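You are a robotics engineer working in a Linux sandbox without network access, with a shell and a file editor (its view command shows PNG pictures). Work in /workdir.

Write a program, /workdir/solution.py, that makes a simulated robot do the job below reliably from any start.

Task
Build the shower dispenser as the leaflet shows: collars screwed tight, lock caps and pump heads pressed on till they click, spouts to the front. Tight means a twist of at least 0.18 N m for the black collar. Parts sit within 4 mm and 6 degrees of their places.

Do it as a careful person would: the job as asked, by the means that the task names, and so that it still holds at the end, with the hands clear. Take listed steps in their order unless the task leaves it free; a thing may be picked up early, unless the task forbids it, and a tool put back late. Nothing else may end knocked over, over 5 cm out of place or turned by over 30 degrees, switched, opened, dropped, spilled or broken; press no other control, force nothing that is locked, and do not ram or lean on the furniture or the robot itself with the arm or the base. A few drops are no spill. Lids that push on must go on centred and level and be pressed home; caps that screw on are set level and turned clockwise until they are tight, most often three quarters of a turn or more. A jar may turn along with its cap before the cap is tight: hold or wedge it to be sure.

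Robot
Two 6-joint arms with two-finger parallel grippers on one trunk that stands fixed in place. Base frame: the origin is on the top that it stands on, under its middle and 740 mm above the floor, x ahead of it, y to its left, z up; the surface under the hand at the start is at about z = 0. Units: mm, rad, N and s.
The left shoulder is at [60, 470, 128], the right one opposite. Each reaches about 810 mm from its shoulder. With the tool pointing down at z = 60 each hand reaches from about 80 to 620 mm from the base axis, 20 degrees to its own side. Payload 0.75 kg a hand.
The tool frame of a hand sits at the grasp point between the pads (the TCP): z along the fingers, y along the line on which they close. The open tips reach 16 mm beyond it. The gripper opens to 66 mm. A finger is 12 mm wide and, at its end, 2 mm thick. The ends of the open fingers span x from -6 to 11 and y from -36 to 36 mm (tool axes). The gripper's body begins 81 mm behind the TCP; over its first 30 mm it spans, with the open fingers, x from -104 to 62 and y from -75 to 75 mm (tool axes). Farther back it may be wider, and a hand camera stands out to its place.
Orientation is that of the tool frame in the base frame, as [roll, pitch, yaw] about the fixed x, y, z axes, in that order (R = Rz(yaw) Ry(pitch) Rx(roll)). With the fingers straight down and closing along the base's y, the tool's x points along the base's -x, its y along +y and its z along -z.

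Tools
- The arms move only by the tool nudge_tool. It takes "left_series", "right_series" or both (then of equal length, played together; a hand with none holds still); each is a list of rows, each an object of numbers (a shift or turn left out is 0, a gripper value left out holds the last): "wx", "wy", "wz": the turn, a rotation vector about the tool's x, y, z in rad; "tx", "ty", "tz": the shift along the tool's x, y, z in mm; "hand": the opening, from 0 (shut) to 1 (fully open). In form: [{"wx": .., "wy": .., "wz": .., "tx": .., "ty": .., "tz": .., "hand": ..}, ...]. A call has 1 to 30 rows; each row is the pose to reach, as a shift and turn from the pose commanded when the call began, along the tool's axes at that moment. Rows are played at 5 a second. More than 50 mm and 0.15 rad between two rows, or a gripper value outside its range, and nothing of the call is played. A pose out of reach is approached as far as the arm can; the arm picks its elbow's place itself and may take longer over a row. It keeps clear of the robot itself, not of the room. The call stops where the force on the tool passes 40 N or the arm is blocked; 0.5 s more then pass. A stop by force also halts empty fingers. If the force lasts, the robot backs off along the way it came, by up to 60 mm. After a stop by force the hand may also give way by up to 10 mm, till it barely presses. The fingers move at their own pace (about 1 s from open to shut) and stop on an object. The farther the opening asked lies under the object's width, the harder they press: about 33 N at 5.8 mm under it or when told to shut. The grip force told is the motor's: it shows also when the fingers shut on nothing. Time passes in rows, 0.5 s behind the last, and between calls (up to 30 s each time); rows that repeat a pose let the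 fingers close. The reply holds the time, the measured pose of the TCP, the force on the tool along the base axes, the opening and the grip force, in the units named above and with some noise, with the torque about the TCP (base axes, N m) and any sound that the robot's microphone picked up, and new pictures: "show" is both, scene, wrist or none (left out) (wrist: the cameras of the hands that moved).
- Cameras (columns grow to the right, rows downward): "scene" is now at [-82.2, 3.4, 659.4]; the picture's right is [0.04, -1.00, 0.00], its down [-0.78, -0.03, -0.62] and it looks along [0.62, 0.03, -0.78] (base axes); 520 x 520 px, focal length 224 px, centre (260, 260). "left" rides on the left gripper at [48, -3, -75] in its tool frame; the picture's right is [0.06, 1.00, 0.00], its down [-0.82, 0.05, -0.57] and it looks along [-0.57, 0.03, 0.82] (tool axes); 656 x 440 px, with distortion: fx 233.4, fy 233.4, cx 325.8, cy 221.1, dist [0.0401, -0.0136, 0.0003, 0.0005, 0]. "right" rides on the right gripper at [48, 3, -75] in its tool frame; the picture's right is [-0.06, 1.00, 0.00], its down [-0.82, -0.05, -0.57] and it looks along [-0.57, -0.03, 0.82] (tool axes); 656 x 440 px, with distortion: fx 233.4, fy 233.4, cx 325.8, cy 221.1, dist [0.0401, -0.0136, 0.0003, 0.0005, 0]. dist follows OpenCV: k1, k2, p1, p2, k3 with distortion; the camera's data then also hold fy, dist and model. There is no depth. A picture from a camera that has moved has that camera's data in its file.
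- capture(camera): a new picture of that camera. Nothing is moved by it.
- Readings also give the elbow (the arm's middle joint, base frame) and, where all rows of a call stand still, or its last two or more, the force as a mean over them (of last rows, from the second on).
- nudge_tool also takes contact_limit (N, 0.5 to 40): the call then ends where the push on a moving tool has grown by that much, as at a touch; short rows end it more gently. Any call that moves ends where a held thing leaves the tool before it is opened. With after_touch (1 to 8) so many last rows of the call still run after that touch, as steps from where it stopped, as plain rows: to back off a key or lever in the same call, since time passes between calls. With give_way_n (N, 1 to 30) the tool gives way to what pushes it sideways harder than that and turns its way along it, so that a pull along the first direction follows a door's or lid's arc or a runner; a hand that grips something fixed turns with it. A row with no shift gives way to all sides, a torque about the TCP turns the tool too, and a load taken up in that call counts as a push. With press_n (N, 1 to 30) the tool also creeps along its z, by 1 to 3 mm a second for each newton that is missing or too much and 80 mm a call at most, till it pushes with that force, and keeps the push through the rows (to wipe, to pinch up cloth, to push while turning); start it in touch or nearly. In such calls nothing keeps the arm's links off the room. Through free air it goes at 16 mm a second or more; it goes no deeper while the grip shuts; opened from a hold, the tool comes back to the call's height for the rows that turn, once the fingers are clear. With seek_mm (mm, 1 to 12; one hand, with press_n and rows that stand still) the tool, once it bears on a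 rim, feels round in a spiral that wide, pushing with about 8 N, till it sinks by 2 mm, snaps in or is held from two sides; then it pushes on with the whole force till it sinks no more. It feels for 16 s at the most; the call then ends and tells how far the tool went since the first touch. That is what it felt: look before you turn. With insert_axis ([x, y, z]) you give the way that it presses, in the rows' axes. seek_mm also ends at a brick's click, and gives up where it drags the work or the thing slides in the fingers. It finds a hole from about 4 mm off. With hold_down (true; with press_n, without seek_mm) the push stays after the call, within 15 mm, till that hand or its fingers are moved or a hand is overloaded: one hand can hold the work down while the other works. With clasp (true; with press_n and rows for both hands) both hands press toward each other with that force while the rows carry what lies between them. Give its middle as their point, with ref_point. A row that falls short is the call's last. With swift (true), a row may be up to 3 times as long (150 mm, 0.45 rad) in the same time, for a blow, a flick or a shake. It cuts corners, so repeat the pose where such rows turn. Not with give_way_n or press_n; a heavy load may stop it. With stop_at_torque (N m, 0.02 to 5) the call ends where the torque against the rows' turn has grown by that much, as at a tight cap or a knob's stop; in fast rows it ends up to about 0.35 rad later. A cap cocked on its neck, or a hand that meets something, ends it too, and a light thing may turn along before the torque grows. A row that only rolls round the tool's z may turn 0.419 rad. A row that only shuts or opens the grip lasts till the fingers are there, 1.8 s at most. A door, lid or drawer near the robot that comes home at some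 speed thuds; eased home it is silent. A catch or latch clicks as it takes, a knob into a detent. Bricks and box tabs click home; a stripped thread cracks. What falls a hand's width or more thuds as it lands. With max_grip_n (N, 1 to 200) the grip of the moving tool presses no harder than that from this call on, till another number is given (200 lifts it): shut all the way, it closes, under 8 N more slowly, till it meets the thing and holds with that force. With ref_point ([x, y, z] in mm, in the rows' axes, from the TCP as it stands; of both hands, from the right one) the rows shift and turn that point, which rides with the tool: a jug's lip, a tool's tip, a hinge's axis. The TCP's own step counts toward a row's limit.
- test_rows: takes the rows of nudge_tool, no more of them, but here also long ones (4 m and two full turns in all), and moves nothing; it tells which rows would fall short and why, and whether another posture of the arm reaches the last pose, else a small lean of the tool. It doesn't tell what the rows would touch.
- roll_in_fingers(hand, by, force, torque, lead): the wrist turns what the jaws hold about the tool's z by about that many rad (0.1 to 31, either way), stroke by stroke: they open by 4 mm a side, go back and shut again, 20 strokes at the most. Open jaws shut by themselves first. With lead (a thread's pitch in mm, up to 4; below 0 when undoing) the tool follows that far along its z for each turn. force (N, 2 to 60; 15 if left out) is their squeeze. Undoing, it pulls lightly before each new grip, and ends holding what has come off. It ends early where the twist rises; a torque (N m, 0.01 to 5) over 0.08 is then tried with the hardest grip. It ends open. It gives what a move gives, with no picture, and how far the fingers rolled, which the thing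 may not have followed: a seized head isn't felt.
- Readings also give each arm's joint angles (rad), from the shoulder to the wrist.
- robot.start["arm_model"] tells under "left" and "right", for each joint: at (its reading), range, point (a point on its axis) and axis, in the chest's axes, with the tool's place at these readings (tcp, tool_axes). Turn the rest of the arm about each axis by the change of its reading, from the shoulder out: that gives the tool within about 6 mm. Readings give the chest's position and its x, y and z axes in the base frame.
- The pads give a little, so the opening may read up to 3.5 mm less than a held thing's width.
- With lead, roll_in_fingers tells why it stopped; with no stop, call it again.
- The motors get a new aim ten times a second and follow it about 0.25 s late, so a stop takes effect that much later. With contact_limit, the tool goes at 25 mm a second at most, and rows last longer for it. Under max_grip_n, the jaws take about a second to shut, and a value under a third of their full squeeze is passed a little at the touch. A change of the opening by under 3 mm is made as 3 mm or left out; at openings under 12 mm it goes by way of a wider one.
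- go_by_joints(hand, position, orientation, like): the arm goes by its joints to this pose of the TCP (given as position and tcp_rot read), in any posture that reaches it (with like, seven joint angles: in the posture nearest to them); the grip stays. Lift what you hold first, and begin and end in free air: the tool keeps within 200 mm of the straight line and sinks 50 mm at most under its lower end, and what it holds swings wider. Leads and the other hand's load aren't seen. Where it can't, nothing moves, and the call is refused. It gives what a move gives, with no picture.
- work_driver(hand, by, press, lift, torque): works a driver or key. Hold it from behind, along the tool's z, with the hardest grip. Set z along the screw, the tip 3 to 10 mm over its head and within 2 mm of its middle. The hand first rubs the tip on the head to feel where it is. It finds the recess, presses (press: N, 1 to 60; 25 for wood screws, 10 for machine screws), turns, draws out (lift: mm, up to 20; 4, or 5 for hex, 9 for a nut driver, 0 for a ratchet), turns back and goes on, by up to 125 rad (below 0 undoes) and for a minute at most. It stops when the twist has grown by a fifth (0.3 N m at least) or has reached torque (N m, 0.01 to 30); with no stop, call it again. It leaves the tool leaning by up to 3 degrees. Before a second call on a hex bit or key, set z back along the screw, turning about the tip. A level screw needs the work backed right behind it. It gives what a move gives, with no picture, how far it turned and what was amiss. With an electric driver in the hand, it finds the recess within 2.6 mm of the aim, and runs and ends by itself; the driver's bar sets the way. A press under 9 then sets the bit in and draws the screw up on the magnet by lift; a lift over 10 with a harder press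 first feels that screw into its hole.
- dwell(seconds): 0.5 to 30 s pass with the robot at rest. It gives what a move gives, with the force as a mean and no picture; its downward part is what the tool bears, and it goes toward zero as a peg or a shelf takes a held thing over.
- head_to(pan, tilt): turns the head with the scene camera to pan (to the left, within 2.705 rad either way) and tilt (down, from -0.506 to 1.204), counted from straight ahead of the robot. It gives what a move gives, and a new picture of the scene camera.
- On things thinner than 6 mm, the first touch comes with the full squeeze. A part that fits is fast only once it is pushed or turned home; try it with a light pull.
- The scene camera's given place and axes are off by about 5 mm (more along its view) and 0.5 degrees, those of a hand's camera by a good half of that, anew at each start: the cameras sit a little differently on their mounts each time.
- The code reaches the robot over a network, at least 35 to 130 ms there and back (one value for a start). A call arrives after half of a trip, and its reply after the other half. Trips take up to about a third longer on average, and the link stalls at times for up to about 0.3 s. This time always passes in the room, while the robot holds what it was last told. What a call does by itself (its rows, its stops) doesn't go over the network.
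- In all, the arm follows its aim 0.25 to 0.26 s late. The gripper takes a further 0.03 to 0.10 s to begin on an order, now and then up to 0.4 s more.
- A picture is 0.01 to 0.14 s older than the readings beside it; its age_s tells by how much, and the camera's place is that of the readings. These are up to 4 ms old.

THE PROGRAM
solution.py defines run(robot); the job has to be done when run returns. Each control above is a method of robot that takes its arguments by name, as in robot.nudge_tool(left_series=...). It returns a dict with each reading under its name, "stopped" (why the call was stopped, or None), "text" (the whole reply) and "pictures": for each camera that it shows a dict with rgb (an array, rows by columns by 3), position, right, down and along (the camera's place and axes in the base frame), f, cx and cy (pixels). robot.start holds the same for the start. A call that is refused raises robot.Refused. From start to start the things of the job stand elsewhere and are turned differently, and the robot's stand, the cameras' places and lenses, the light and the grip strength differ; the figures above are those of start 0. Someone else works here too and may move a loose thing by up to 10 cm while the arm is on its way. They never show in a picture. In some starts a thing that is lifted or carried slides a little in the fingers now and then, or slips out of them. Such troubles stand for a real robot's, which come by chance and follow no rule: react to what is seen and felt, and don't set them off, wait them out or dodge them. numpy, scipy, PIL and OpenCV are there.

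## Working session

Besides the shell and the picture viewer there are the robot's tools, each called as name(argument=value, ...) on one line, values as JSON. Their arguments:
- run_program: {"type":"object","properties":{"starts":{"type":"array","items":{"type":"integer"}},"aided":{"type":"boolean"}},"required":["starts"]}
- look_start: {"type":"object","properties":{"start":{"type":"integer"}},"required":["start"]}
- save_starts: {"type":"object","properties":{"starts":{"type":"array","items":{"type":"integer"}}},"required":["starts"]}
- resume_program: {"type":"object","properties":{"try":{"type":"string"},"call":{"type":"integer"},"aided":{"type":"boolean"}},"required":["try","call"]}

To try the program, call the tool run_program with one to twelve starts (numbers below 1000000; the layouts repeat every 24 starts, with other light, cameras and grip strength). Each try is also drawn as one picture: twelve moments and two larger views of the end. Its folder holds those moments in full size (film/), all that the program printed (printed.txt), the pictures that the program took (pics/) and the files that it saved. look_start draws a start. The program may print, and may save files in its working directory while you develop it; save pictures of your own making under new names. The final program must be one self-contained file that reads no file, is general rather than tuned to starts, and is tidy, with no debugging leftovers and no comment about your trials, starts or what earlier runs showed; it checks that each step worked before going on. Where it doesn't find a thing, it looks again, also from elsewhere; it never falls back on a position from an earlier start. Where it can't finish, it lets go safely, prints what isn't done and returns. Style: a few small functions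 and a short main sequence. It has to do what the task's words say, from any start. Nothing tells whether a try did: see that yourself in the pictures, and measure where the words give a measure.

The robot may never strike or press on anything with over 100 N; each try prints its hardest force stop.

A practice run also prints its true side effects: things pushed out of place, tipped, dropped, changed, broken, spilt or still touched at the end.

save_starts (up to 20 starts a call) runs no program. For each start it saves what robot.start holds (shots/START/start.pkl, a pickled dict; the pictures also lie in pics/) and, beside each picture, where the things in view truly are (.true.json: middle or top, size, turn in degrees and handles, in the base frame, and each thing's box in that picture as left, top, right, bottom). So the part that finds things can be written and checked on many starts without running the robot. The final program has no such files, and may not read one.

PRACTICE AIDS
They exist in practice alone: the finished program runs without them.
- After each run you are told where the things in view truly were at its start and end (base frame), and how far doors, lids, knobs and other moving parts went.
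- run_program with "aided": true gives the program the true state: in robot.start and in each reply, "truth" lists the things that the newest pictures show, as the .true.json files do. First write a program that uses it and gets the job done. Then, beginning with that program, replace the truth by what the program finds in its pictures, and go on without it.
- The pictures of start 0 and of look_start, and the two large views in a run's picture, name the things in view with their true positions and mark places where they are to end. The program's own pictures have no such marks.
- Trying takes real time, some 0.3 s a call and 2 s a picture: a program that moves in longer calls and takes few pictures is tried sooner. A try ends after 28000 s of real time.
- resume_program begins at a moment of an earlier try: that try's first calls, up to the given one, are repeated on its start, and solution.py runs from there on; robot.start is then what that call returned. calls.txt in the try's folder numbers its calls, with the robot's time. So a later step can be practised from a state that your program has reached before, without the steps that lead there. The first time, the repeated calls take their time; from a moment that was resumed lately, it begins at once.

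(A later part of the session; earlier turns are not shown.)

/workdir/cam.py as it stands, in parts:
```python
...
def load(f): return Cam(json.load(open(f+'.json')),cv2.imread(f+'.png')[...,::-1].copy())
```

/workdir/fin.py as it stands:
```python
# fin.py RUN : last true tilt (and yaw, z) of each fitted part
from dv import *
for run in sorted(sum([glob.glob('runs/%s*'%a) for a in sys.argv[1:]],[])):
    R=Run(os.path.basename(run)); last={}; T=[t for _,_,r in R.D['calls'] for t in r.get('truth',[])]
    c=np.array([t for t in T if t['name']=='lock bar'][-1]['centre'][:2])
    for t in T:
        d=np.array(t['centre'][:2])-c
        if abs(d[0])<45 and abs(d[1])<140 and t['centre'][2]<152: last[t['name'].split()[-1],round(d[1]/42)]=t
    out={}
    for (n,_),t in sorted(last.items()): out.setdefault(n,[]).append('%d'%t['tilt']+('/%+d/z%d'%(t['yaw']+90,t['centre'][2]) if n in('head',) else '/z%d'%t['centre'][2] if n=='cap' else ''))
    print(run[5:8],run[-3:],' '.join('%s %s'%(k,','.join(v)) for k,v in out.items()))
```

run_program(starts=[73,74,77,78,79,80,81,83,84,85,89,94], aided=true)

```text
start 73: the program ran to its end; ended at 1862 s after 1052 calls; force stops 0; side effects: none; picture: runs/024_start73/film.png
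truly, at the start (base frame, mm): green dispenser bottle middle [566.0, 410.0, 53.0], turned 160.0 degrees; green name plate middle [319.0, 288.0, 22.0], turned -90.0 degrees; dip tube pump middle [434.0, -194.0, 71.0], turned -90.0 degrees; orange dispenser bottle middle [472.0, 196.0, 53.0], turned -82.0 degrees; orange name plate middle [319.0, 412.0, 22.0], turned -90.0 degrees; dip tube pump middle [434.0, -250.0, 71.0], turned -90.0 degrees; purple dispenser bottle middle [400.0, 420.0, 53.0], turned 151.0 degrees; purple name plate middle [319.0, 350.0, 22.0], turned -90.0 degrees; dip tube pump middle [434.0, -306.0, 71.0], turned -90.0 degrees; lock bar middle [239.0, 340.0, 16.0], turned -90.0 degrees; black collar middle [202.0, -138.0, 9.0], turned -31.0 degrees; pump head middle [132.0, -52.0, 11.0], turned -79.0 degrees; black collar middle [374.0, -234.0, 9.0], turned 18.0 degrees; pump head middle [218.0, -217.0, 11.0], turned -115.0 degrees; black collar middle [340.0, -336.0, 9.0], turned -160.0 degrees; pump head middle [160.0, -285.0, 11.0], turned 71.0 degrees
truly, at the end (base frame, mm): green dispenser bottle middle [333.0, 130.0, 59.0], turned 90.0 degrees; green name plate middle [299.0, 130.0, 24.0], turned -90.0 degrees; dip tube pump middle [334.0, 130.0, 82.0], turned -45.0 degrees; orange dispenser bottle middle [334.0, 50.0, 59.0], turned -91.0 degrees; orange name plate middle [300.0, 50.0, 24.0], turned -90.0 degrees; dip tube pump middle [334.0, 50.0, 82.0], turned -63.0 degrees; purple dispenser bottle middle [334.0, -30.0, 59.0], turned 89.0 degrees; purple name plate middle [299.0, -29.0, 24.0], turned -90.0 degrees; dip tube pump middle [335.0, -31.0, 82.0], turned -44.0 degrees; lock bar middle [334.0, 50.0, 91.0], turned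 -90.0 degrees; black collar middle [333.0, 130.0, 109.0], turned -9.0 degrees; pump head middle [323.0, 130.0, 147.0], turned -91.0 degrees; black collar middle [334.0, 50.0, 109.0], turned 51.0 degrees; pump head middle [323.0, 50.0, 146.0], turned -91.0 degrees; black collar middle [334.0, -30.0, 109.0], turned -155.0 degrees; pump head middle [324.0, -30.0, 146.0], turned -91.0 degrees

start 74: the program ran to its end; ended at 1841 s after 1011 calls; force stops 0; side effects: none; picture: runs/024_start74/film.png
truly, at the start (base frame, mm): green dispenser bottle middle [429.0, 227.0, 53.0], turned -21.0 degrees; green name plate middle [319.0, 38.0, 22.0], turned -90.0 degrees; dip tube pump middle [434.0, -444.0, 71.0], turned -90.0 degrees; orange dispenser bottle middle [506.0, 127.0, 53.0], turned 30.0 degrees; orange name plate middle [319.0, 162.0, 22.0], turned -90.0 degrees; dip tube pump middle [434.0, -500.0, 71.0], turned -90.0 degrees; purple dispenser bottle middle [164.0, 26.0, 53.0], turned -82.0 degrees; purple name plate middle [319.0, 100.0, 22.0], turned -90.0 degrees; dip tube pump middle [434.0, -556.0, 71.0], turned -90.0 degrees; lock bar middle [239.0, 90.0, 16.0], turned -90.0 degrees; black collar middle [366.0, -416.0, 9.0], turned -60.0 degrees; pump head middle [216.0, -335.0, 11.0], turned -74.0 degrees; black collar middle [366.0, -473.0, 9.0], turned -81.0 degrees; pump head middle [193.0, -490.0, 11.0], turned -107.0 degrees; black collar middle [350.0, -567.0, 9.0], turned -67.0 degrees; pump head middle [254.0, -593.0, 11.0], turned 6.0 degrees
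truly, at the end (base frame, mm): green dispenser bottle middle [334.0, -120.0, 59.0], turned -91.0 degrees; green name plate middle [300.0, -120.0, 24.0], turned -89.0 degrees; orange dispenser bottle middle [335.0, -199.0, 59.0], turned 0.0 degrees; orange name plate middle [300.0, -199.0, 24.0], turned -89.0 degrees; purple dispenser bottle middle [334.0, -280.0, 59.0], turned -91.0 degrees; purple name plate middle [300.0, -280.0, 24.0], turned -90.0 degrees; dip tube pump middle [334.0, -280.0, 82.0], turned -55.0 degrees; lock bar middle [334.0, -200.0, 91.0], turned -90.0 degrees; black collar middle [334.0, -120.0, 109.0], turned -41.0 degrees; pump head middle [323.0, -120.0, 147.0], turned -90.0 degrees; black collar middle [335.0, -199.0, 109.0], turned -47.0 degrees; pump head middle [323.0, -200.0, 147.0], turned -89.0 degrees; black collar middle [334.0, -280.0, 109.0], turned -33.0 degrees; pump head middle [324.0, -280.0, 146.0], turned -90.0 degrees; red lock cap middle [334.0, -72.0, 104.0], turned -140.0 degrees; red lock cap middle [334.0, -328.0, 104.0], turned -159.0 degrees

start 77: the program ran to its end; ended at 1812 s after 1039 calls; force stops 0; side effects: none; picture: runs/024_start77/film.png
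truly, at the start (base frame, mm): green dispenser bottle middle [89.0, -63.0, 53.0], turned -141.0 degrees; green name plate middle [219.0, 188.0, 22.0], turned -90.0 degrees; dip tube pump middle [334.0, -294.0, 71.0], turned -90.0 degrees; orange dispenser bottle middle [292.0, 398.0, 53.0], turned 157.0 degrees; orange name plate middle [219.0, 312.0, 22.0], turned -90.0 degrees; dip tube pump middle [334.0, -350.0, 71.0], turned -90.0 degrees; purple dispenser bottle middle [292.0, 228.0, 53.0], turned -68.0 degrees; purple name plate middle [219.0, 250.0, 22.0], turned -90.0 degrees; dip tube pump middle [334.0, -406.0, 71.0], turned -90.0 degrees; lock bar middle [139.0, 240.0, 16.0], turned -90.0 degrees; black collar middle [261.0, -253.0, 9.0], turned -88.0 degrees; pump head middle [188.0, -294.0, 11.0], turned -51.0 degrees; black collar middle [271.0, -310.0, 9.0], turned -101.0 degrees; pump head middle [37.0, -273.0, 11.0], turned -103.0 degrees; black collar middle [269.0, -414.0, 9.0], turned -106.0 degrees; pump head middle [193.0, -429.0, 11.0], turned -94.0 degrees
truly, at the end (base frame, mm): green dispenser bottle middle [233.0, 30.0, 59.0], turned -180.0 degrees; green name plate middle [200.0, 29.0, 24.0], turned -90.0 degrees; dip tube pump middle [234.0, 29.0, 82.0], turned -46.0 degrees; orange dispenser bottle middle [234.0, -51.0, 59.0], turned 90.0 degrees; orange name plate middle [200.0, -50.0, 24.0], turned -90.0 degrees; dip tube pump middle [234.0, -51.0, 82.0], turned -62.0 degrees; purple dispenser bottle middle [234.0, -130.0, 59.0], turned -91.0 degrees; purple name plate middle [200.0, -130.0, 24.0], turned -89.0 degrees; lock bar middle [235.0, -51.0, 91.0], turned -90.0 degrees; black collar middle [233.0, 30.0, 109.0],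 turned -27.0 degrees; pump head middle [223.0, 29.0, 146.0], turned -89.0 degrees; black collar middle [234.0, -51.0, 109.0], turned -37.0 degrees; pump head middle [223.0, -51.0, 146.0], turned -89.0 degrees; black collar middle [234.0, -130.0, 109.0], turned -71.0 degrees; pump head middle [223.0, -130.0, 146.0], turned -90.0 degrees; red lock cap middle [234.0, -178.0, 104.0], turned -87.0 degrees

start 78: the program ran to its end; ended at 1965 s after 1087 calls; force stops 0; side effects: none; picture: runs/024_start78/film.png
truly, at the start (base frame, mm): green dispenser bottle middle [454.0, 5.0, 53.0], turned 171.0 degrees; green name plate middle [319.0, 238.0, 22.0], turned -90.0 degrees; dip tube pump middle [434.0, -244.0, 71.0], turned -90.0 degrees; orange dispenser bottle middle [453.0, 116.0, 53.0], turned 57.0 degrees; orange name plate middle [319.0, 362.0, 22.0], turned -90.0 degrees; dip tube pump middle [434.0, -300.0, 71.0], turned -90.0 degrees; purple dispenser bottle middle [428.0, 344.0, 53.0], turned 121.0 degrees; purple name plate middle [319.0, 300.0, 22.0], turned -90.0 degrees; dip tube pump middle [434.0, -356.0, 71.0], turned -90.0 degrees; lock bar middle [239.0, 290.0, 16.0], turned -90.0 degrees; black collar middle [356.0, -200.0, 9.0], turned -96.0 degrees; pump head middle [197.0, -264.0, 11.0], turned -88.0 degrees; black collar middle [331.0, -294.0, 9.0], turned 0.0 degrees; pump head middle [131.0, -197.0, 11.0], turned -134.0 degrees; black collar middle [315.0, -373.0, 9.0], turned -75.0 degrees; pump head middle [177.0, -369.0, 11.0], turned -58.0 degrees
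truly, at the end (base frame, mm): green dispenser bottle middle [333.0, 80.0, 59.0], turned -180.0 degrees; green name plate middle [299.0, 80.0, 24.0], turned -90.0 degrees; orange dispenser bottle middle [333.0, 0.0, 59.0], turned 0.0 degrees; orange name plate middle [300.0, -1.0, 24.0], turned -90.0 degrees; dip tube pump middle [334.0, 0.0, 82.0], turned -64.0 degrees; purple dispenser bottle middle [334.0, -80.0, 59.0], turned 88.0 degrees; purple name plate middle [299.0, -80.0, 24.0], turned -90.0 degrees; dip tube pump middle [334.0, -80.0, 82.0], turned -56.0 degrees; lock bar middle [333.0, 0.0, 91.0], turned -90.0 degrees; black collar middle [333.0, 80.0, 109.0], turned -78.0 degrees; pump head middle [323.0, 0.0, 146.0], turned -91.0 degrees; black collar middle [333.0, 0.0, 109.0], turned 16.0 degrees; pump head middle [322.0, 80.0, 147.0], turned -90.0 degrees; black collar middle [334.0, -80.0, 109.0], turned -60.0 degrees; pump head middle [323.0, -81.0, 146.0], turned -89.0 degrees; red lock cap middle [334.0, 128.0, 104.0], turned -77.0 degrees

start 79: the program ran to its end; ended at 2047 s after 1142 calls; force stops 0; side effects: none; picture: runs/024_start79/film.png
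truly, at the start (base frame, mm): green dispenser bottle middle [535.0, 378.0, 53.0], turned -57.0 degrees; green name plate middle [319.0, 288.0, 22.0], turned -90.0 degrees; dip tube pump middle [434.0, -194.0, 71.0], turned -90.0 degrees; orange dispenser bottle middle [398.0, 251.0, 53.0], turned -103.0 degrees; orange name plate middle [319.0, 412.0, 22.0], turned -90.0 degrees; dip tube pump middle [434.0, -250.0, 71.0], turned -90.0 degrees; purple dispenser bottle middle [63.0, 201.0, 53.0], turned -12.0 degrees; purple name plate middle [319.0, 350.0, 22.0], turned -90.0 degrees; dip tube pump middle [434.0, -306.0, 71.0], turned -90.0 degrees; lock bar middle [239.0, 340.0, 16.0], turned -90.0 degrees; black collar middle [256.0, -136.0, 9.0], turned -62.0 degrees; pump head middle [328.0, -242.0, 11.0], turned -162.0 degrees; black collar middle [352.0, -182.0, 9.0], turned -73.0 degrees; pump head middle [245.0, -236.0, 11.0], turned -67.0 degrees; black collar middle [379.0, -354.0, 9.0], turned -77.0 degrees; pump head middle [303.0, -332.0, 11.0], turned -51.0 degrees
truly, at the end (base frame, mm): green dispenser bottle middle [334.0, 130.0, 59.0], turned -90.0 degrees; green name plate middle [300.0, 130.0, 24.0], turned -90.0 degrees; dip tube pump middle [334.0, 130.0, 82.0], turned -71.0 degrees; orange dispenser bottle middle [333.0, 50.0, 59.0], turned -90.0 degrees; orange name plate middle [300.0, 50.0, 24.0], turned -90.0 degrees; dip tube pump middle [333.0, 50.0, 82.0], turned -77.0 degrees; purple dispenser bottle middle [334.0, -30.0, 59.0], turned 0.0 degrees; purple name plate middle [299.0, -30.0, 24.0], turned -90.0 degrees; dip tube pump middle [333.0, -30.0, 82.0], turned -60.0 degrees; lock bar middle [333.0, 50.0, 91.0], turned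 -90.0 degrees; black collar middle [334.0, 130.0, 109.0], turned -87.0 degrees; pump head middle [323.0, -30.0, 147.0], turned -90.0 degrees; black collar middle [333.0, 50.0, 109.0], turned -69.0 degrees; pump head middle [323.0, 131.0, 147.0], turned -91.0 degrees; black collar middle [334.0, -30.0, 109.0], turned -46.0 degrees; pump head middle [322.0, 51.0, 146.0], turned -91.0 degrees

start 80: the program ran to its end; ended at 1803 s after 1040 calls; force stops 0; side effects: none; picture: runs/024_start80/film.png
truly, at the start (base frame, mm): green dispenser bottle middle [474.0, 285.0, 53.0], turned 26.0 degrees; green name plate middle [319.0, 288.0, 22.0], turned -90.0 degrees; dip tube pump middle [434.0, -194.0, 71.0], turned -90.0 degrees; orange dispenser bottle middle [438.0, 200.0, 53.0], turned 131.0 degrees; orange name plate middle [319.0, 412.0, 22.0], turned -90.0 degrees; dip tube pump middle [434.0, -250.0, 71.0], turned -90.0 degrees; purple dispenser bottle middle [526.0, 480.0, 53.0], turned -22.0 degrees; purple name plate middle [319.0, 350.0, 22.0], turned -90.0 degrees; dip tube pump middle [434.0, -306.0, 71.0], turned -90.0 degrees; lock bar middle [236.0, 340.0, 16.0], turned -91.0 degrees; black collar middle [367.0, -142.0, 9.0], turned -38.0 degrees; pump head middle [153.0, -83.0, 11.0], turned -128.0 degrees; black collar middle [344.0, -201.0, 9.0], turned -111.0 degrees; pump head middle [171.0, -179.0, 11.0], turned -108.0 degrees; black collar middle [346.0, -369.0, 9.0], turned -122.0 degrees; pump head middle [200.0, -239.0, 11.0], turned 125.0 degrees
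truly, at the end (base frame, mm): green dispenser bottle middle [334.0, 130.0, 59.0], turned 0.0 degrees; green name plate middle [300.0, 130.0, 24.0], turned -91.0 degrees; dip tube pump middle [334.0, 130.0, 82.0], turned -72.0 degrees; orange dispenser bottle middle [334.0, 50.0, 59.0], turned 89.0 degrees; orange name plate middle [299.0, 49.0, 24.0], turned -90.0 degrees; purple dispenser bottle middle [334.0, -29.0, 59.0], turned -90.0 degrees; purple name plate middle [299.0, -31.0, 24.0], turned -89.0 degrees; dip tube pump middle [334.0, -29.0, 82.0], turned -58.0 degrees; lock bar middle [333.0, 51.0, 91.0], turned -90.0 degrees; black collar middle [334.0, 130.0, 109.0], turned -19.0 degrees; pump head middle [323.0, 130.0, 147.0], turned -90.0 degrees; black collar middle [334.0, 50.0, 109.0], turned -113.0 degrees; pump head middle [323.0, 51.0, 147.0], turned -91.0 degrees; black collar middle [334.0, -29.0, 109.0], turned -68.0 degrees; pump head middle [323.0, -29.0, 147.0], turned -90.0 degrees; red lock cap middle [334.0, 178.0, 104.0], turned -28.0 degrees

start 81: the program ran to its end; ended at 1916 s after 1084 calls; force stops 0; side effects: none; picture: runs/024_start81/film.png
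truly, at the start (base frame, mm): green dispenser bottle middle [390.0, 249.0, 53.0], turned -90.0 degrees; green name plate middle [319.0, 288.0, 22.0], turned -90.0 degrees; dip tube pump middle [434.0, -194.0, 71.0], turned -90.0 degrees; orange dispenser bottle middle [478.0, 243.0, 53.0], turned -152.0 degrees; orange name plate middle [319.0, 412.0, 22.0], turned -90.0 degrees; dip tube pump middle [434.0, -250.0, 71.0], turned -90.0 degrees; purple dispenser bottle middle [535.0, 416.0, 53.0], turned 25.0 degrees; purple name plate middle [319.0, 350.0, 22.0], turned -90.0 degrees; dip tube pump middle [434.0, -306.0, 71.0], turned -90.0 degrees; lock bar middle [239.0, 340.0, 16.0], turned -90.0 degrees; black collar middle [234.0, -69.0, 9.0], turned -33.0 degrees; pump head middle [148.0, -181.0, 11.0], turned -57.0 degrees; black collar middle [350.0, -240.0, 9.0], turned -128.0 degrees; pump head middle [135.0, -241.0, 11.0], turned -110.0 degrees; black collar middle [338.0, -305.0, 9.0], turned -117.0 degrees; pump head middle [308.0, -364.0, 11.0], turned -99.0 degrees
truly, at the end (base frame, mm): green dispenser bottle middle [334.0, 130.0, 59.0], turned -91.0 degrees; green name plate middle [300.0, 130.0, 24.0], turned -90.0 degrees; dip tube pump middle [335.0, 130.0, 82.0], turned -60.0 degrees; orange dispenser bottle middle [333.0, 50.0, 59.0], turned -180.0 degrees; orange name plate middle [300.0, 49.0, 24.0], turned -90.0 degrees; dip tube pump middle [333.0, 50.0, 82.0], turned -75.0 degrees; purple dispenser bottle middle [334.0, -30.0, 59.0], turned -1.0 degrees; purple name plate middle [300.0, -30.0, 24.0], turned -90.0 degrees; dip tube pump middle [333.0, -30.0, 82.0], turned -60.0 degrees; lock bar middle [334.0, 51.0, 91.0], turned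 -90.0 degrees; black collar middle [334.0, 130.0, 109.0], turned -82.0 degrees; pump head middle [324.0, 130.0, 146.0], turned -91.0 degrees; black collar middle [333.0, 50.0, 109.0], turned -99.0 degrees; pump head middle [322.0, 50.0, 146.0], turned -90.0 degrees; black collar middle [334.0, -30.0, 109.0], turned -98.0 degrees; pump head middle [323.0, -30.0, 147.0], turned -90.0 degrees

start 83: the program ran to its end; ended at 2221 s after 1263 calls; force stops 0; side effects: none; picture: runs/024_start83/film.png
truly, at the start (base frame, mm): green dispenser bottle middle [507.0, 219.0, 53.0], turned 86.0 degrees; green name plate middle [319.0, 288.0, 22.0], turned -90.0 degrees; dip tube pump middle [434.0, -194.0, 71.0], turned -90.0 degrees; orange dispenser bottle middle [497.0, 450.0, 53.0], turned 138.0 degrees; orange name plate middle [319.0, 412.0, 22.0], turned -90.0 degrees; dip tube pump middle [434.0, -250.0, 71.0], turned -90.0 degrees; purple dispenser bottle middle [446.0, 319.0, 53.0], turned -38.0 degrees; purple name plate middle [319.0, 350.0, 22.0], turned -90.0 degrees; dip tube pump middle [434.0, -306.0, 71.0], turned -90.0 degrees; lock bar middle [239.0, 340.0, 16.0], turned -90.0 degrees; black collar middle [371.0, -159.0, 9.0], turned -80.0 degrees; pump head middle [231.0, -199.0, 11.0], turned -35.0 degrees; black collar middle [341.0, -220.0, 9.0], turned -90.0 degrees; pump head middle [331.0, -284.0, 11.0], turned 165.0 degrees; black collar middle [374.0, -350.0, 9.0], turned -66.0 degrees; pump head middle [149.0, -301.0, 11.0], turned -58.0 degrees
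truly, at the end (base frame, mm): green dispenser bottle middle [334.0, 130.0, 59.0], turned -1.0 degrees; green name plate middle [299.0, 130.0, 24.0], turned -89.0 degrees; dip tube pump middle [334.0, 130.0, 82.0], turned -48.0 degrees; orange dispenser bottle middle [334.0, 51.0, 59.0], turned 90.0 degrees; orange name plate middle [300.0, 50.0, 24.0], turned -90.0 degrees; dip tube pump middle [334.0, 51.0, 82.0], turned -60.0 degrees; purple dispenser bottle middle [334.0, -30.0, 59.0], turned -91.0 degrees; purple name plate middle [300.0, -30.0, 24.0], turned -89.0 degrees; dip tube pump middle [334.0, -30.0, 82.0], turned -48.0 degrees; lock bar middle [334.0, 50.0, 91.0], turned -90.0 degrees; black collar middle [334.0, 130.0, 109.0], turned -63.0 degrees; pump head middle [323.0, 130.0, 147.0], turned -91.0 degrees; black collar middle [334.0, 51.0, 109.0], turned -101.0 degrees; pump head middle [323.0, 51.0, 147.0], turned -91.0 degrees; black collar middle [334.0, -30.0, 109.0], turned -28.0 degrees; pump head middle [323.0, -30.0, 147.0], turned -90.0 degrees

start 84: the program ran to its end; ended at 2024 s after 1147 calls; force stops 0; side effects: none; picture: runs/024_start84/film.png
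truly, at the start (base frame, mm): green dispenser bottle middle [547.0, 412.0, 53.0], turned 117.0 degrees; green name plate middle [319.0, 288.0, 22.0], turned -90.0 degrees; dip tube pump middle [434.0, -194.0, 71.0], turned -90.0 degrees; orange dispenser bottle middle [345.0, 492.0, 53.0], turned -115.0 degrees; orange name plate middle [319.0, 412.0, 22.0], turned -90.0 degrees; dip tube pump middle [434.0, -250.0, 71.0], turned -90.0 degrees; purple dispenser bottle middle [438.0, 189.0, 53.0], turned -169.0 degrees; purple name plate middle [319.0, 350.0, 22.0], turned -90.0 degrees; dip tube pump middle [434.0, -306.0, 71.0], turned -90.0 degrees; lock bar middle [239.0, 340.0, 16.0], turned -90.0 degrees; black collar middle [322.0, -166.0, 9.0], turned -84.0 degrees; pump head middle [182.0, -213.0, 11.0], turned -83.0 degrees; black collar middle [319.0, -250.0, 9.0], turned -75.0 degrees; pump head middle [264.0, -139.0, 11.0], turned -89.0 degrees; black collar middle [314.0, -364.0, 9.0], turned 92.0 degrees; pump head middle [204.0, -266.0, 11.0], turned -97.0 degrees
truly, at the end (base frame, mm): green dispenser bottle middle [334.0, 130.0, 59.0], turned 89.0 degrees; green name plate middle [300.0, 131.0, 24.0], turned -90.0 degrees; dip tube pump middle [335.0, 130.0, 82.0], turned -75.0 degrees; orange dispenser bottle middle [335.0, 51.0, 59.0], turned 180.0 degrees; orange name plate middle [300.0, 50.0, 24.0], turned -89.0 degrees; dip tube pump middle [335.0, 50.0, 82.0], turned -73.0 degrees; purple dispenser bottle middle [334.0, -31.0, 59.0], turned 180.0 degrees; purple name plate middle [300.0, -30.0, 24.0], turned -89.0 degrees; dip tube pump middle [334.0, -30.0, 82.0], turned -45.0 degrees; lock bar middle [334.0, 50.0, 91.0], turned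 -90.0 degrees; black collar middle [334.0, 130.0, 109.0], turned -111.0 degrees; pump head middle [324.0, 50.0, 146.0], turned -91.0 degrees; black collar middle [335.0, 51.0, 109.0], turned -60.0 degrees; pump head middle [324.0, 130.0, 147.0], turned -90.0 degrees; black collar middle [334.0, -31.0, 109.0], turned 158.0 degrees; pump head middle [323.0, -30.0, 146.0], turned -89.0 degrees

start 85: the program ran to its end; ended at 552 s after 172 calls; force stops 0; side effects: none; picture: runs/024_start85/film.png
truly, at the start (base frame, mm): green dispenser bottle middle [446.0, 400.0, 53.0], turned -45.0 degrees; green name plate middle [319.0, 188.0, 22.0], turned -90.0 degrees; dip tube pump middle [434.0, -294.0, 71.0], turned -90.0 degrees; orange dispenser bottle middle [67.0, 157.0, 53.0], turned 95.0 degrees; orange name plate middle [319.0, 312.0, 22.0], turned -90.0 degrees; dip tube pump middle [434.0, -350.0, 71.0], turned -90.0 degrees; purple dispenser bottle middle [419.0, 134.0, 53.0], turned 68.0 degrees; purple name plate middle [319.0, 250.0, 22.0], turned -90.0 degrees; dip tube pump middle [434.0, -406.0, 71.0], turned -90.0 degrees; lock bar middle [239.0, 240.0, 16.0], turned -90.0 degrees; black collar middle [345.0, -301.0, 9.0], turned -84.0 degrees; pump head middle [159.0, -278.0, 11.0], turned -114.0 degrees; black collar middle [338.0, -379.0, 9.0], turned 108.0 degrees; pump head middle [253.0, -289.0, 11.0], turned -111.0 degrees; black collar middle [345.0, -479.0, 9.0], turned -171.0 degrees; pump head middle [218.0, -389.0, 11.0], turned -123.0 degrees
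truly, at the end (base frame, mm): green dispenser bottle middle [446.0, 400.0, 53.0], turned -45.0 degrees; green name plate middle [319.0, 188.0, 22.0], turned -90.0 degrees; dip tube pump middle [434.0, -294.0, 71.0], turned -90.0 degrees; orange dispenser bottle middle [150.0, -3.0, 25.0], turned 97.0 degrees; orange name plate middle [319.0, 312.0, 22.0], turned -90.0 degrees; dip tube pump middle [434.0, -350.0, 71.0], turned -90.0 degrees; purple dispenser bottle middle [334.0, -130.0, 59.0], turned 89.0 degrees; purple name plate middle [319.0, 250.0, 22.0], turned -90.0 degrees; dip tube pump middle [434.0, -406.0, 71.0], turned -90.0 degrees; lock bar middle [239.0, 240.0, 16.0], turned -90.0 degrees; black collar middle [345.0, -301.0, 9.0], turned -84.0 degrees; pump head middle [159.0, -278.0, 11.0], turned -114.0 degrees; black collar middle [338.0, -379.0, 9.0], turned 108.0 degrees; pump head middle [253.0, -289.0, 11.0], turned -111.0 degrees; black collar middle [345.0, -479.0, 9.0], turned -171.0 degrees; pump head middle [218.0, -389.0, 11.0], turned -123.0 degrees
GIVEUP the orange bottle is not where it was seen
Not done: the orange bottle is not where it was seen. Still to be fitted: 1 x green bottle, 1 x orange bottle, 3 x pump, 1 x lock bar, 1 x green name plate, 1 x orange name plate, 1 x purple name plate, 2 x lock cap, 3 x collar, 3 x pump head

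start 89: the program ran to its end; ended at 1884 s after 1060 calls; force stops 0; side effects: none; picture: runs/024_start89/film.png
truly, at the start (base frame, mm): green dispenser bottle middle [525.0, 236.0, 53.0], turned 7.0 degrees; green name plate middle [319.0, 288.0, 22.0], turned -90.0 degrees; dip tube pump middle [434.0, -194.0, 71.0], turned -90.0 degrees; orange dispenser bottle middle [419.0, 165.0, 53.0], turned 146.0 degrees; orange name plate middle [319.0, 412.0, 22.0], turned -90.0 degrees; dip tube pump middle [434.0, -250.0, 71.0], turned -90.0 degrees; purple dispenser bottle middle [548.0, 439.0, 53.0], turned 61.0 degrees; purple name plate middle [319.0, 350.0, 22.0], turned -90.0 degrees; dip tube pump middle [434.0, -306.0, 71.0], turned -90.0 degrees; lock bar middle [239.0, 340.0, 16.0], turned -90.0 degrees; black collar middle [426.0, -98.0, 9.0], turned -20.0 degrees; pump head middle [194.0, -62.0, 11.0], turned -91.0 degrees; black collar middle [339.0, -171.0, 9.0], turned -98.0 degrees; pump head middle [212.0, -239.0, 11.0], turned -83.0 degrees; black collar middle [342.0, -297.0, 9.0], turned 9.0 degrees; pump head middle [181.0, -316.0, 11.0], turned -64.0 degrees
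truly, at the end (base frame, mm): green dispenser bottle middle [334.0, 129.0, 59.0], turned 0.0 degrees; green name plate middle [299.0, 130.0, 24.0], turned -90.0 degrees; dip tube pump middle [334.0, 130.0, 82.0], turned -79.0 degrees; orange dispenser bottle middle [334.0, 50.0, 59.0], turned 89.0 degrees; orange name plate middle [299.0, 49.0, 24.0], turned -90.0 degrees; dip tube pump middle [334.0, 51.0, 82.0], turned -64.0 degrees; purple dispenser bottle middle [334.0, -30.0, 59.0], turned -1.0 degrees; purple name plate middle [299.0, -30.0, 24.0], turned -90.0 degrees; dip tube pump middle [334.0, -30.0, 82.0], turned -61.0 degrees; lock bar middle [335.0, 50.0, 91.0], turned -90.0 degrees; black collar middle [334.0, 129.0, 109.0], turned 28.0 degrees; pump head middle [323.0, 130.0, 147.0], turned -91.0 degrees; black collar middle [334.0, 50.0, 109.0], turned -98.0 degrees; pump head middle [323.0, 51.0, 147.0], turned -91.0 degrees; black collar middle [334.0, -30.0, 109.0], turned 25.0 degrees; pump head middle [323.0, -30.0, 147.0], turned -90.0 degrees

start 94: the program ran to its end; ended at 1943 s after 1072 calls; force stops 0; side effects: none; picture: runs/024_start94/film.png
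truly, at the start (base frame, mm): green dispenser bottle middle [35.0, 256.0, 53.0], turned 161.0 degrees; green name plate middle [319.0, 288.0, 22.0], turned -90.0 degrees; dip tube pump middle [434.0, -194.0, 71.0], turned -90.0 degrees; orange dispenser bottle middle [427.0, 318.0, 53.0], turned 124.0 degrees; orange name plate middle [319.0, 412.0, 22.0], turned -90.0 degrees; dip tube pump middle [434.0, -250.0, 71.0], turned -90.0 degrees; purple dispenser bottle middle [500.0, 145.0, 53.0], turned 165.0 degrees; purple name plate middle [319.0, 350.0, 22.0], turned -90.0 degrees; dip tube pump middle [434.0, -306.0, 71.0], turned -90.0 degrees; lock bar middle [239.0, 340.0, 16.0], turned -90.0 degrees; black collar middle [409.0, -116.0, 9.0], turned -107.0 degrees; pump head middle [255.0, -155.0, 11.0], turned -80.0 degrees; black collar middle [186.0, -197.0, 9.0], turned 104.0 degrees; pump head middle [165.0, -123.0, 11.0], turned -125.0 degrees; black collar middle [358.0, -242.0, 9.0], turned -108.0 degrees; pump head middle [155.0, -295.0, 11.0], turned -76.0 degrees
truly, at the end (base frame, mm): green dispenser bottle middle [333.0, 129.0, 59.0], turned 180.0 degrees; green name plate middle [299.0, 131.0, 24.0], turned -90.0 degrees; dip tube pump middle [334.0, 130.0, 82.0], turned -67.0 degrees; orange dispenser bottle middle [333.0, 50.0, 59.0], turned 90.0 degrees; orange name plate middle [299.0, 49.0, 24.0], turned -91.0 degrees; dip tube pump middle [333.0, 50.0, 82.0], turned -71.0 degrees; purple dispenser bottle middle [334.0, -30.0, 59.0], turned 180.0 degrees; purple name plate middle [299.0, -30.0, 24.0], turned -90.0 degrees; dip tube pump middle [333.0, -30.0, 82.0], turned -74.0 degrees; lock bar middle [333.0, 50.0, 91.0], turned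 -90.0 degrees; black collar middle [333.0, 129.0, 109.0], turned 44.0 degrees; pump head middle [323.0, 130.0, 146.0], turned -91.0 degrees; black collar middle [333.0, 50.0, 109.0], turned 89.0 degrees; pump head middle [323.0, 50.0, 147.0], turned -90.0 degrees; black collar middle [334.0, -30.0, 109.0], turned -78.0 degrees; pump head middle [322.0, -30.0, 146.0], turned -90.0 degrees
```

```bash
cd /workdir && export OMP_NUM_THREADS=1 OPENBLAS_NUM_THREADS=1; for s in 73 74 77 78 79 80 81 83 84 89 94; do echo "== $s"; ./lg 024_start$s "TROUBLE|STOP|REACH|pop|thud|GIVEUP|Trace" 0 99999 8 130; done; python3 fin.py 024; ./lg 024_start85 "." 50 130 200 150 | grep -v -E "SURVEY" | grep -v "fit .* register" | awk 'NR>12' | head -45
```

```text
== 73
== 74
== 77
== 78
== 79
== 80
== 81
== 83
[229 490] PUT TROUBLE the green bottle does not go into its place
[229 490] MOVE_PART TROUBLE the green bottle does not go into its place
== 84
[369 713] LOCATE TROUBLE the lock cap is not where it was seen
[371 716] LOCATE TROUBLE the lock cap is not where it was seen
[374 722] LOCATE TROUBLE the lock cap is not where it was seen
[376 725] LOCATE TROUBLE the lock cap is not where it was seen
[376 725] TAKE TROUBLE the lock cap is not where it was seen
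[376 725] MOVE_PART TROUBLE the lock cap is not where it was seen
== 89
== 94
024 t73 bar 0 bottle 0,0,0 collar 0,0,0 head 1/-1/z146,0/-1/z146,1/-1/z147 plate 0,0,0 pump 0,0,0
024 t74 bar 0 bottle 0,0,0 collar 0,0,0 head 0/+0/z146,0/+1/z147,1/+0/z147 plate 0,0,0 pump 0,0,0
024 t77 bar 0 bottle 0,0,0 collar 0,0,0 head 0/+0/z146,3/+1/z146,0/+1/z146 plate 0,0,0 pump 0,0,0
024 t78 bar 0 bottle 0,0,0 collar 0,0,0 head 0/+1/z146,1/-1/z146,1/+0/z147 plate 0,0,0 pump 0,0,0
024 t79 bar 0 bottle 0,0,0 collar 0,0,0 head 2/+0/z147,0/-1/z146,1/-1/z147 plate 0,0,0 pump 0,0,0
024 t80 bar 0 bottle 0,0,0 collar 0,0,0 head 1/+0/z147,1/-1/z147,1/+0/z147 plate 0,0,0 pump 0,0,0
024 t81 bar 0 bottle 0,0,0 collar 0,0,0 head 2/+0/z147,0/+0/z146,0/-1/z146 plate 0,0,0 pump 0,0,0
024 t83 bar 0 bottle 0,0,0 collar 0,0,0 head 1/+0/z147,0/-1/z147,1/-1/z147 plate 0,0,0 pump 0,0,0
024 t84 bar 0 bottle 0,0,0 collar 0,0,0 head 0/+1/z146,1/-1/z146,0/+0/z147 plate 0,0,0 pump 0,0,0
024 t85 bar 0
024 t89 bar 0 bottle 0,0,0 collar 0,0,0 head 1/+0/z147,0/-1/z147,1/-1/z147 plate 0,0,0 pump 0,0,0
024 t94 bar 0 bottle 0,0,0 collar 0,0,0 head 0/+0/z146,2/+0/z147,0/-1/z146 plate 0,0,0 pump 0,0,0
[78 195] TAKE orange bottle left tilt 12 cost 1.5 w 22.2
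[79 199] STOP nudge_tool stopped in row 14 (left hand): the held thing left the tool; the commanded pose is now the measured one
[79 199] PUT TROUBLE the orange bottle slipped out of the fingers
[79 199] MOVE_PART TROUBLE the orange bottle slipped out of the fingers
[84 206] RECOVER 
[88 223] LOCATE TROUBLE the orange bottle is not where it was seen
[90 227] LOCATE TROUBLE the orange bottle is not where it was seen
[93 234] LOCATE TROUBLE the orange bottle is not where it was seen
[95 238] LOCATE TROUBLE the orange bottle is not where it was seen
[95 238] TAKE TROUBLE the orange bottle is not where it was seen
[95 238] MOVE_PART TROUBLE the orange bottle is not where it was seen
[98 250]    fit 38 survey<g 098_scene [ 3.68  2.99 -7.55  0.    0.01  0.29] m 0.78 n 215 f 1.00
[101 279] LOCATE TROUBLE the orange bottle is not where it was seen
[103 283] LOCATE TROUBLE the orange bottle is not where it was seen
[106 290] LOCATE TROUBLE the orange bottle is not where it was seen
[108 294] LOCATE TROUBLE the orange bottle is not where it was seen
[108 294] TAKE TROUBLE the orange bottle is not where it was seen
[108 294] MOVE_PART TROUBLE the orange bottle is not where it was seen
[111 306]    fit 39 survey<g 111_scene [ 3.46 -3.52 -7.52 -0.    0.02  0.48] m 0.81 n 204 f 1.00
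[114 334] LOCATE TROUBLE the orange bottle is not where it was seen
[116 338] LOCATE TROUBLE the orange bottle is not where it was seen
[119 344] LOCATE TROUBLE the orange bottle is not where it was seen
[121 348] LOCATE TROUBLE the orange bottle is not where it was seen
[121 348] TAKE TROUBLE the orange bottle is not where it was seen
[121 348] MOVE_PART TROUBLE the orange bottle is not where it was seen
[124 359]    fit 41 survey<g 124_scene [ 3.91 -0.16 -6.92  0.    0.01  0.15] m 0.81 n 199 f 1.00
[126 382] LOCATE TROUBLE the orange bottle is not where it was seen
[128 386] LOCATE TROUBLE the orange bottle is not where it was seen
```

```bash
cd /workdir && ls runs | sed 's/_start.*//' | uniq -c | awk '{printf "%s:%s ",$2,$1}'; echo; grep -l "left the tool" runs/*/dev.txt | while read f; do echo "$f: $(grep -B12 'left the tool' $f | grep -E 'TAKE|left the tool|LINE_UP|LOWER|PRESS' | tail -3 | cut -c1-90 | tr '\n' ';')"; done | cut -c1-330; grep -c thud runs/*/dev.txt | grep -v ":0"; python3 - <<'E'
import pickle
D=pickle.load(open('runs/024_start85/dev.pkl','rb'))
for n in range(74,88):
    name,kw,r=D['calls'][n-1]
    B=[(t['centre'],t['yaw'],t['tilt']) for t in r.get('truth',[]) if 'orange' in t['name'] and 'bottle' in t['name']]
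    print(n,name,len(kw.get('left_series',[])),r.get('time'),r.get('left_position'),r.get('left_width'),r.get('left_grip_force'),B,r.get('heard'))
print(D['calls'][78][2]['text'][:600])
E
```

```text
002:1 004:1 005:2 006:3 008:2 009:1 010:2 011:3 012:1 013:1 014:6 015:12 016:1 017:8 018:1 019:8 020:1 021:1 022:8 023:1 024:12 
runs/009_start1/dev.txt: [39 136] KEY stopped in row 8 (left hand) the held thing left the tool; the commanded pose;[39 136] TAKE TROUBLE the left arm was stopped: stopped in row 8 (left hand): the held thi;<run_path>.Trouble: the left arm was stopped: stopped in row 8 (left hand): the held thing;
runs/011_start1/dev.txt: [231 468] TAKE lock bar left tilt 0 cost 3.2 w 41.6;[232 474] STOP nudge_tool stopped in row 22 (left hand): the held thing left the tool; the;[232 474] KEY stopped in row 22 (left hand) the held thing left the tool; the commanded po;
runs/011_start3/dev.txt: [221 468] TAKE lock bar left tilt 0 cost 3.2 w 41.6;[222 474] STOP nudge_tool stopped in row 26 (left hand): the held thing left the tool; the;[222 474] KEY stopped in row 26 (left hand) the held thing left the tool; the commanded po;
runs/024_start85/dev.txt: [78 195] TAKE orange bottle left tilt 12 cost 1.5 w 22.2;[79 199] STOP nudge_tool stopped in row 14 (left hand): the held thing left the tool; the ;
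runs/014_start11/dev.txt:2
runs/015_start1/dev.txt:1
74 nudge_tool 8 189.6 [63.2, 156.4, 102.1] 40.0 0.1 [([67.0, 157.0, 53.0], 95.0, 0)] None
75 nudge_tool 3 190.8 [61.9, 156.5, 102.2] 40.0 0.1 [([67.0, 157.0, 53.0], 95.0, 0)] None
76 nudge_tool 1 191.9 [61.6, 156.5, 102.2] 22.2 23.3 [([67.0, 157.0, 53.0], 95.0, 0)] None
77 nudge_tool 8 194.1 [59.7, 155.9, 137.9] 22.2 22.8 [([65.0, 157.0, 89.0], 95.0, 0)] None
78 nudge_tool 1 194.9 [59.7, 155.8, 138.2] 22.2 23.5 [([65.0, 157.0, 89.0], 95.0, 0)] None
79 nudge_tool 27 199.2 [194.2, 52.1, 160.7] 0.0 18.4 [([150.0, -3.0, 25.0], 97.0, 90)] None
80 nudge_tool 2 200.2 [194.3, 52.1, 161.0] 0.0 18.1 [([150.0, -3.0, 25.0], 97.0, 90)] None
81 nudge_tool 1 201.5 [194.3, 51.8, 161.6] 40.0 0.2 [([150.0, -3.0, 25.0], 97.0, 90)] None
82 nudge_tool 10 204.1 [193.6, 52.6, 215.0] 40.0 0.0 [([150.0, -3.0, 25.0], 97.0, 90)] None
83 go_by_joints 0 204.9 [193.6, 52.5, 215.5] 40.0 0.1 [([150.0, -3.0, 25.0], 97.0, 90)] None
84 nudge_tool 1 206.1 [193.4, 52.4, 216.4] 65.9 0.1 [([150.0, -3.0, 25.0], 97.0, 90)] None
85 nudge_tool 29 212.7 [312.1, 505.5, 256.2] 65.9 0.1 [([150.0, -3.0, 25.0], 97.0, 90)] None
86 nudge_tool 0 219.4 [312.8, 506.0, 257.3] 65.9 0.1 [([150.0, -3.0, 25.0], 97.0, 90)] None
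87 nudge_tool 0 222.0 [312.9, 506.2, 257.6] 65.9 0.0 [([150.0, -3.0, 25.0], 97.0, 90)] None
time: 199.2
left_position: [194.2, 52.1, 160.7]
left_tcp_rot: [-3.1, 0.208, 2.037]
left_force: [0.3, 1.8, -0.2]
left_ft_torque: [-0.21, -0.01, -0.02]
left_width: 0.0
left_grip_force: 18.4
left_joint angles: [1.255, 0.148, 0.0, 1.625, 0.012, 1.159, 0.141]
left_elbow: [92.0, 372.3, 415.9]
right_position: [323.6, -501.0, 256.0]
right_tcp_rot: [3.117, 0.005, 3.07]
right_force: [-0.3, 0.3, 0.1]
right_ft_torque: [0.0, 0.02, -0.01]
right_width: 65.9
right_grip_force: 0.1
right_joint angles: [-0.136, -0.309, 0.0, 1.799, 0.026, 1.648, -0.063]
right_elbow: [26.1, -464.9, 432.1]
left joints allow a turn 
```

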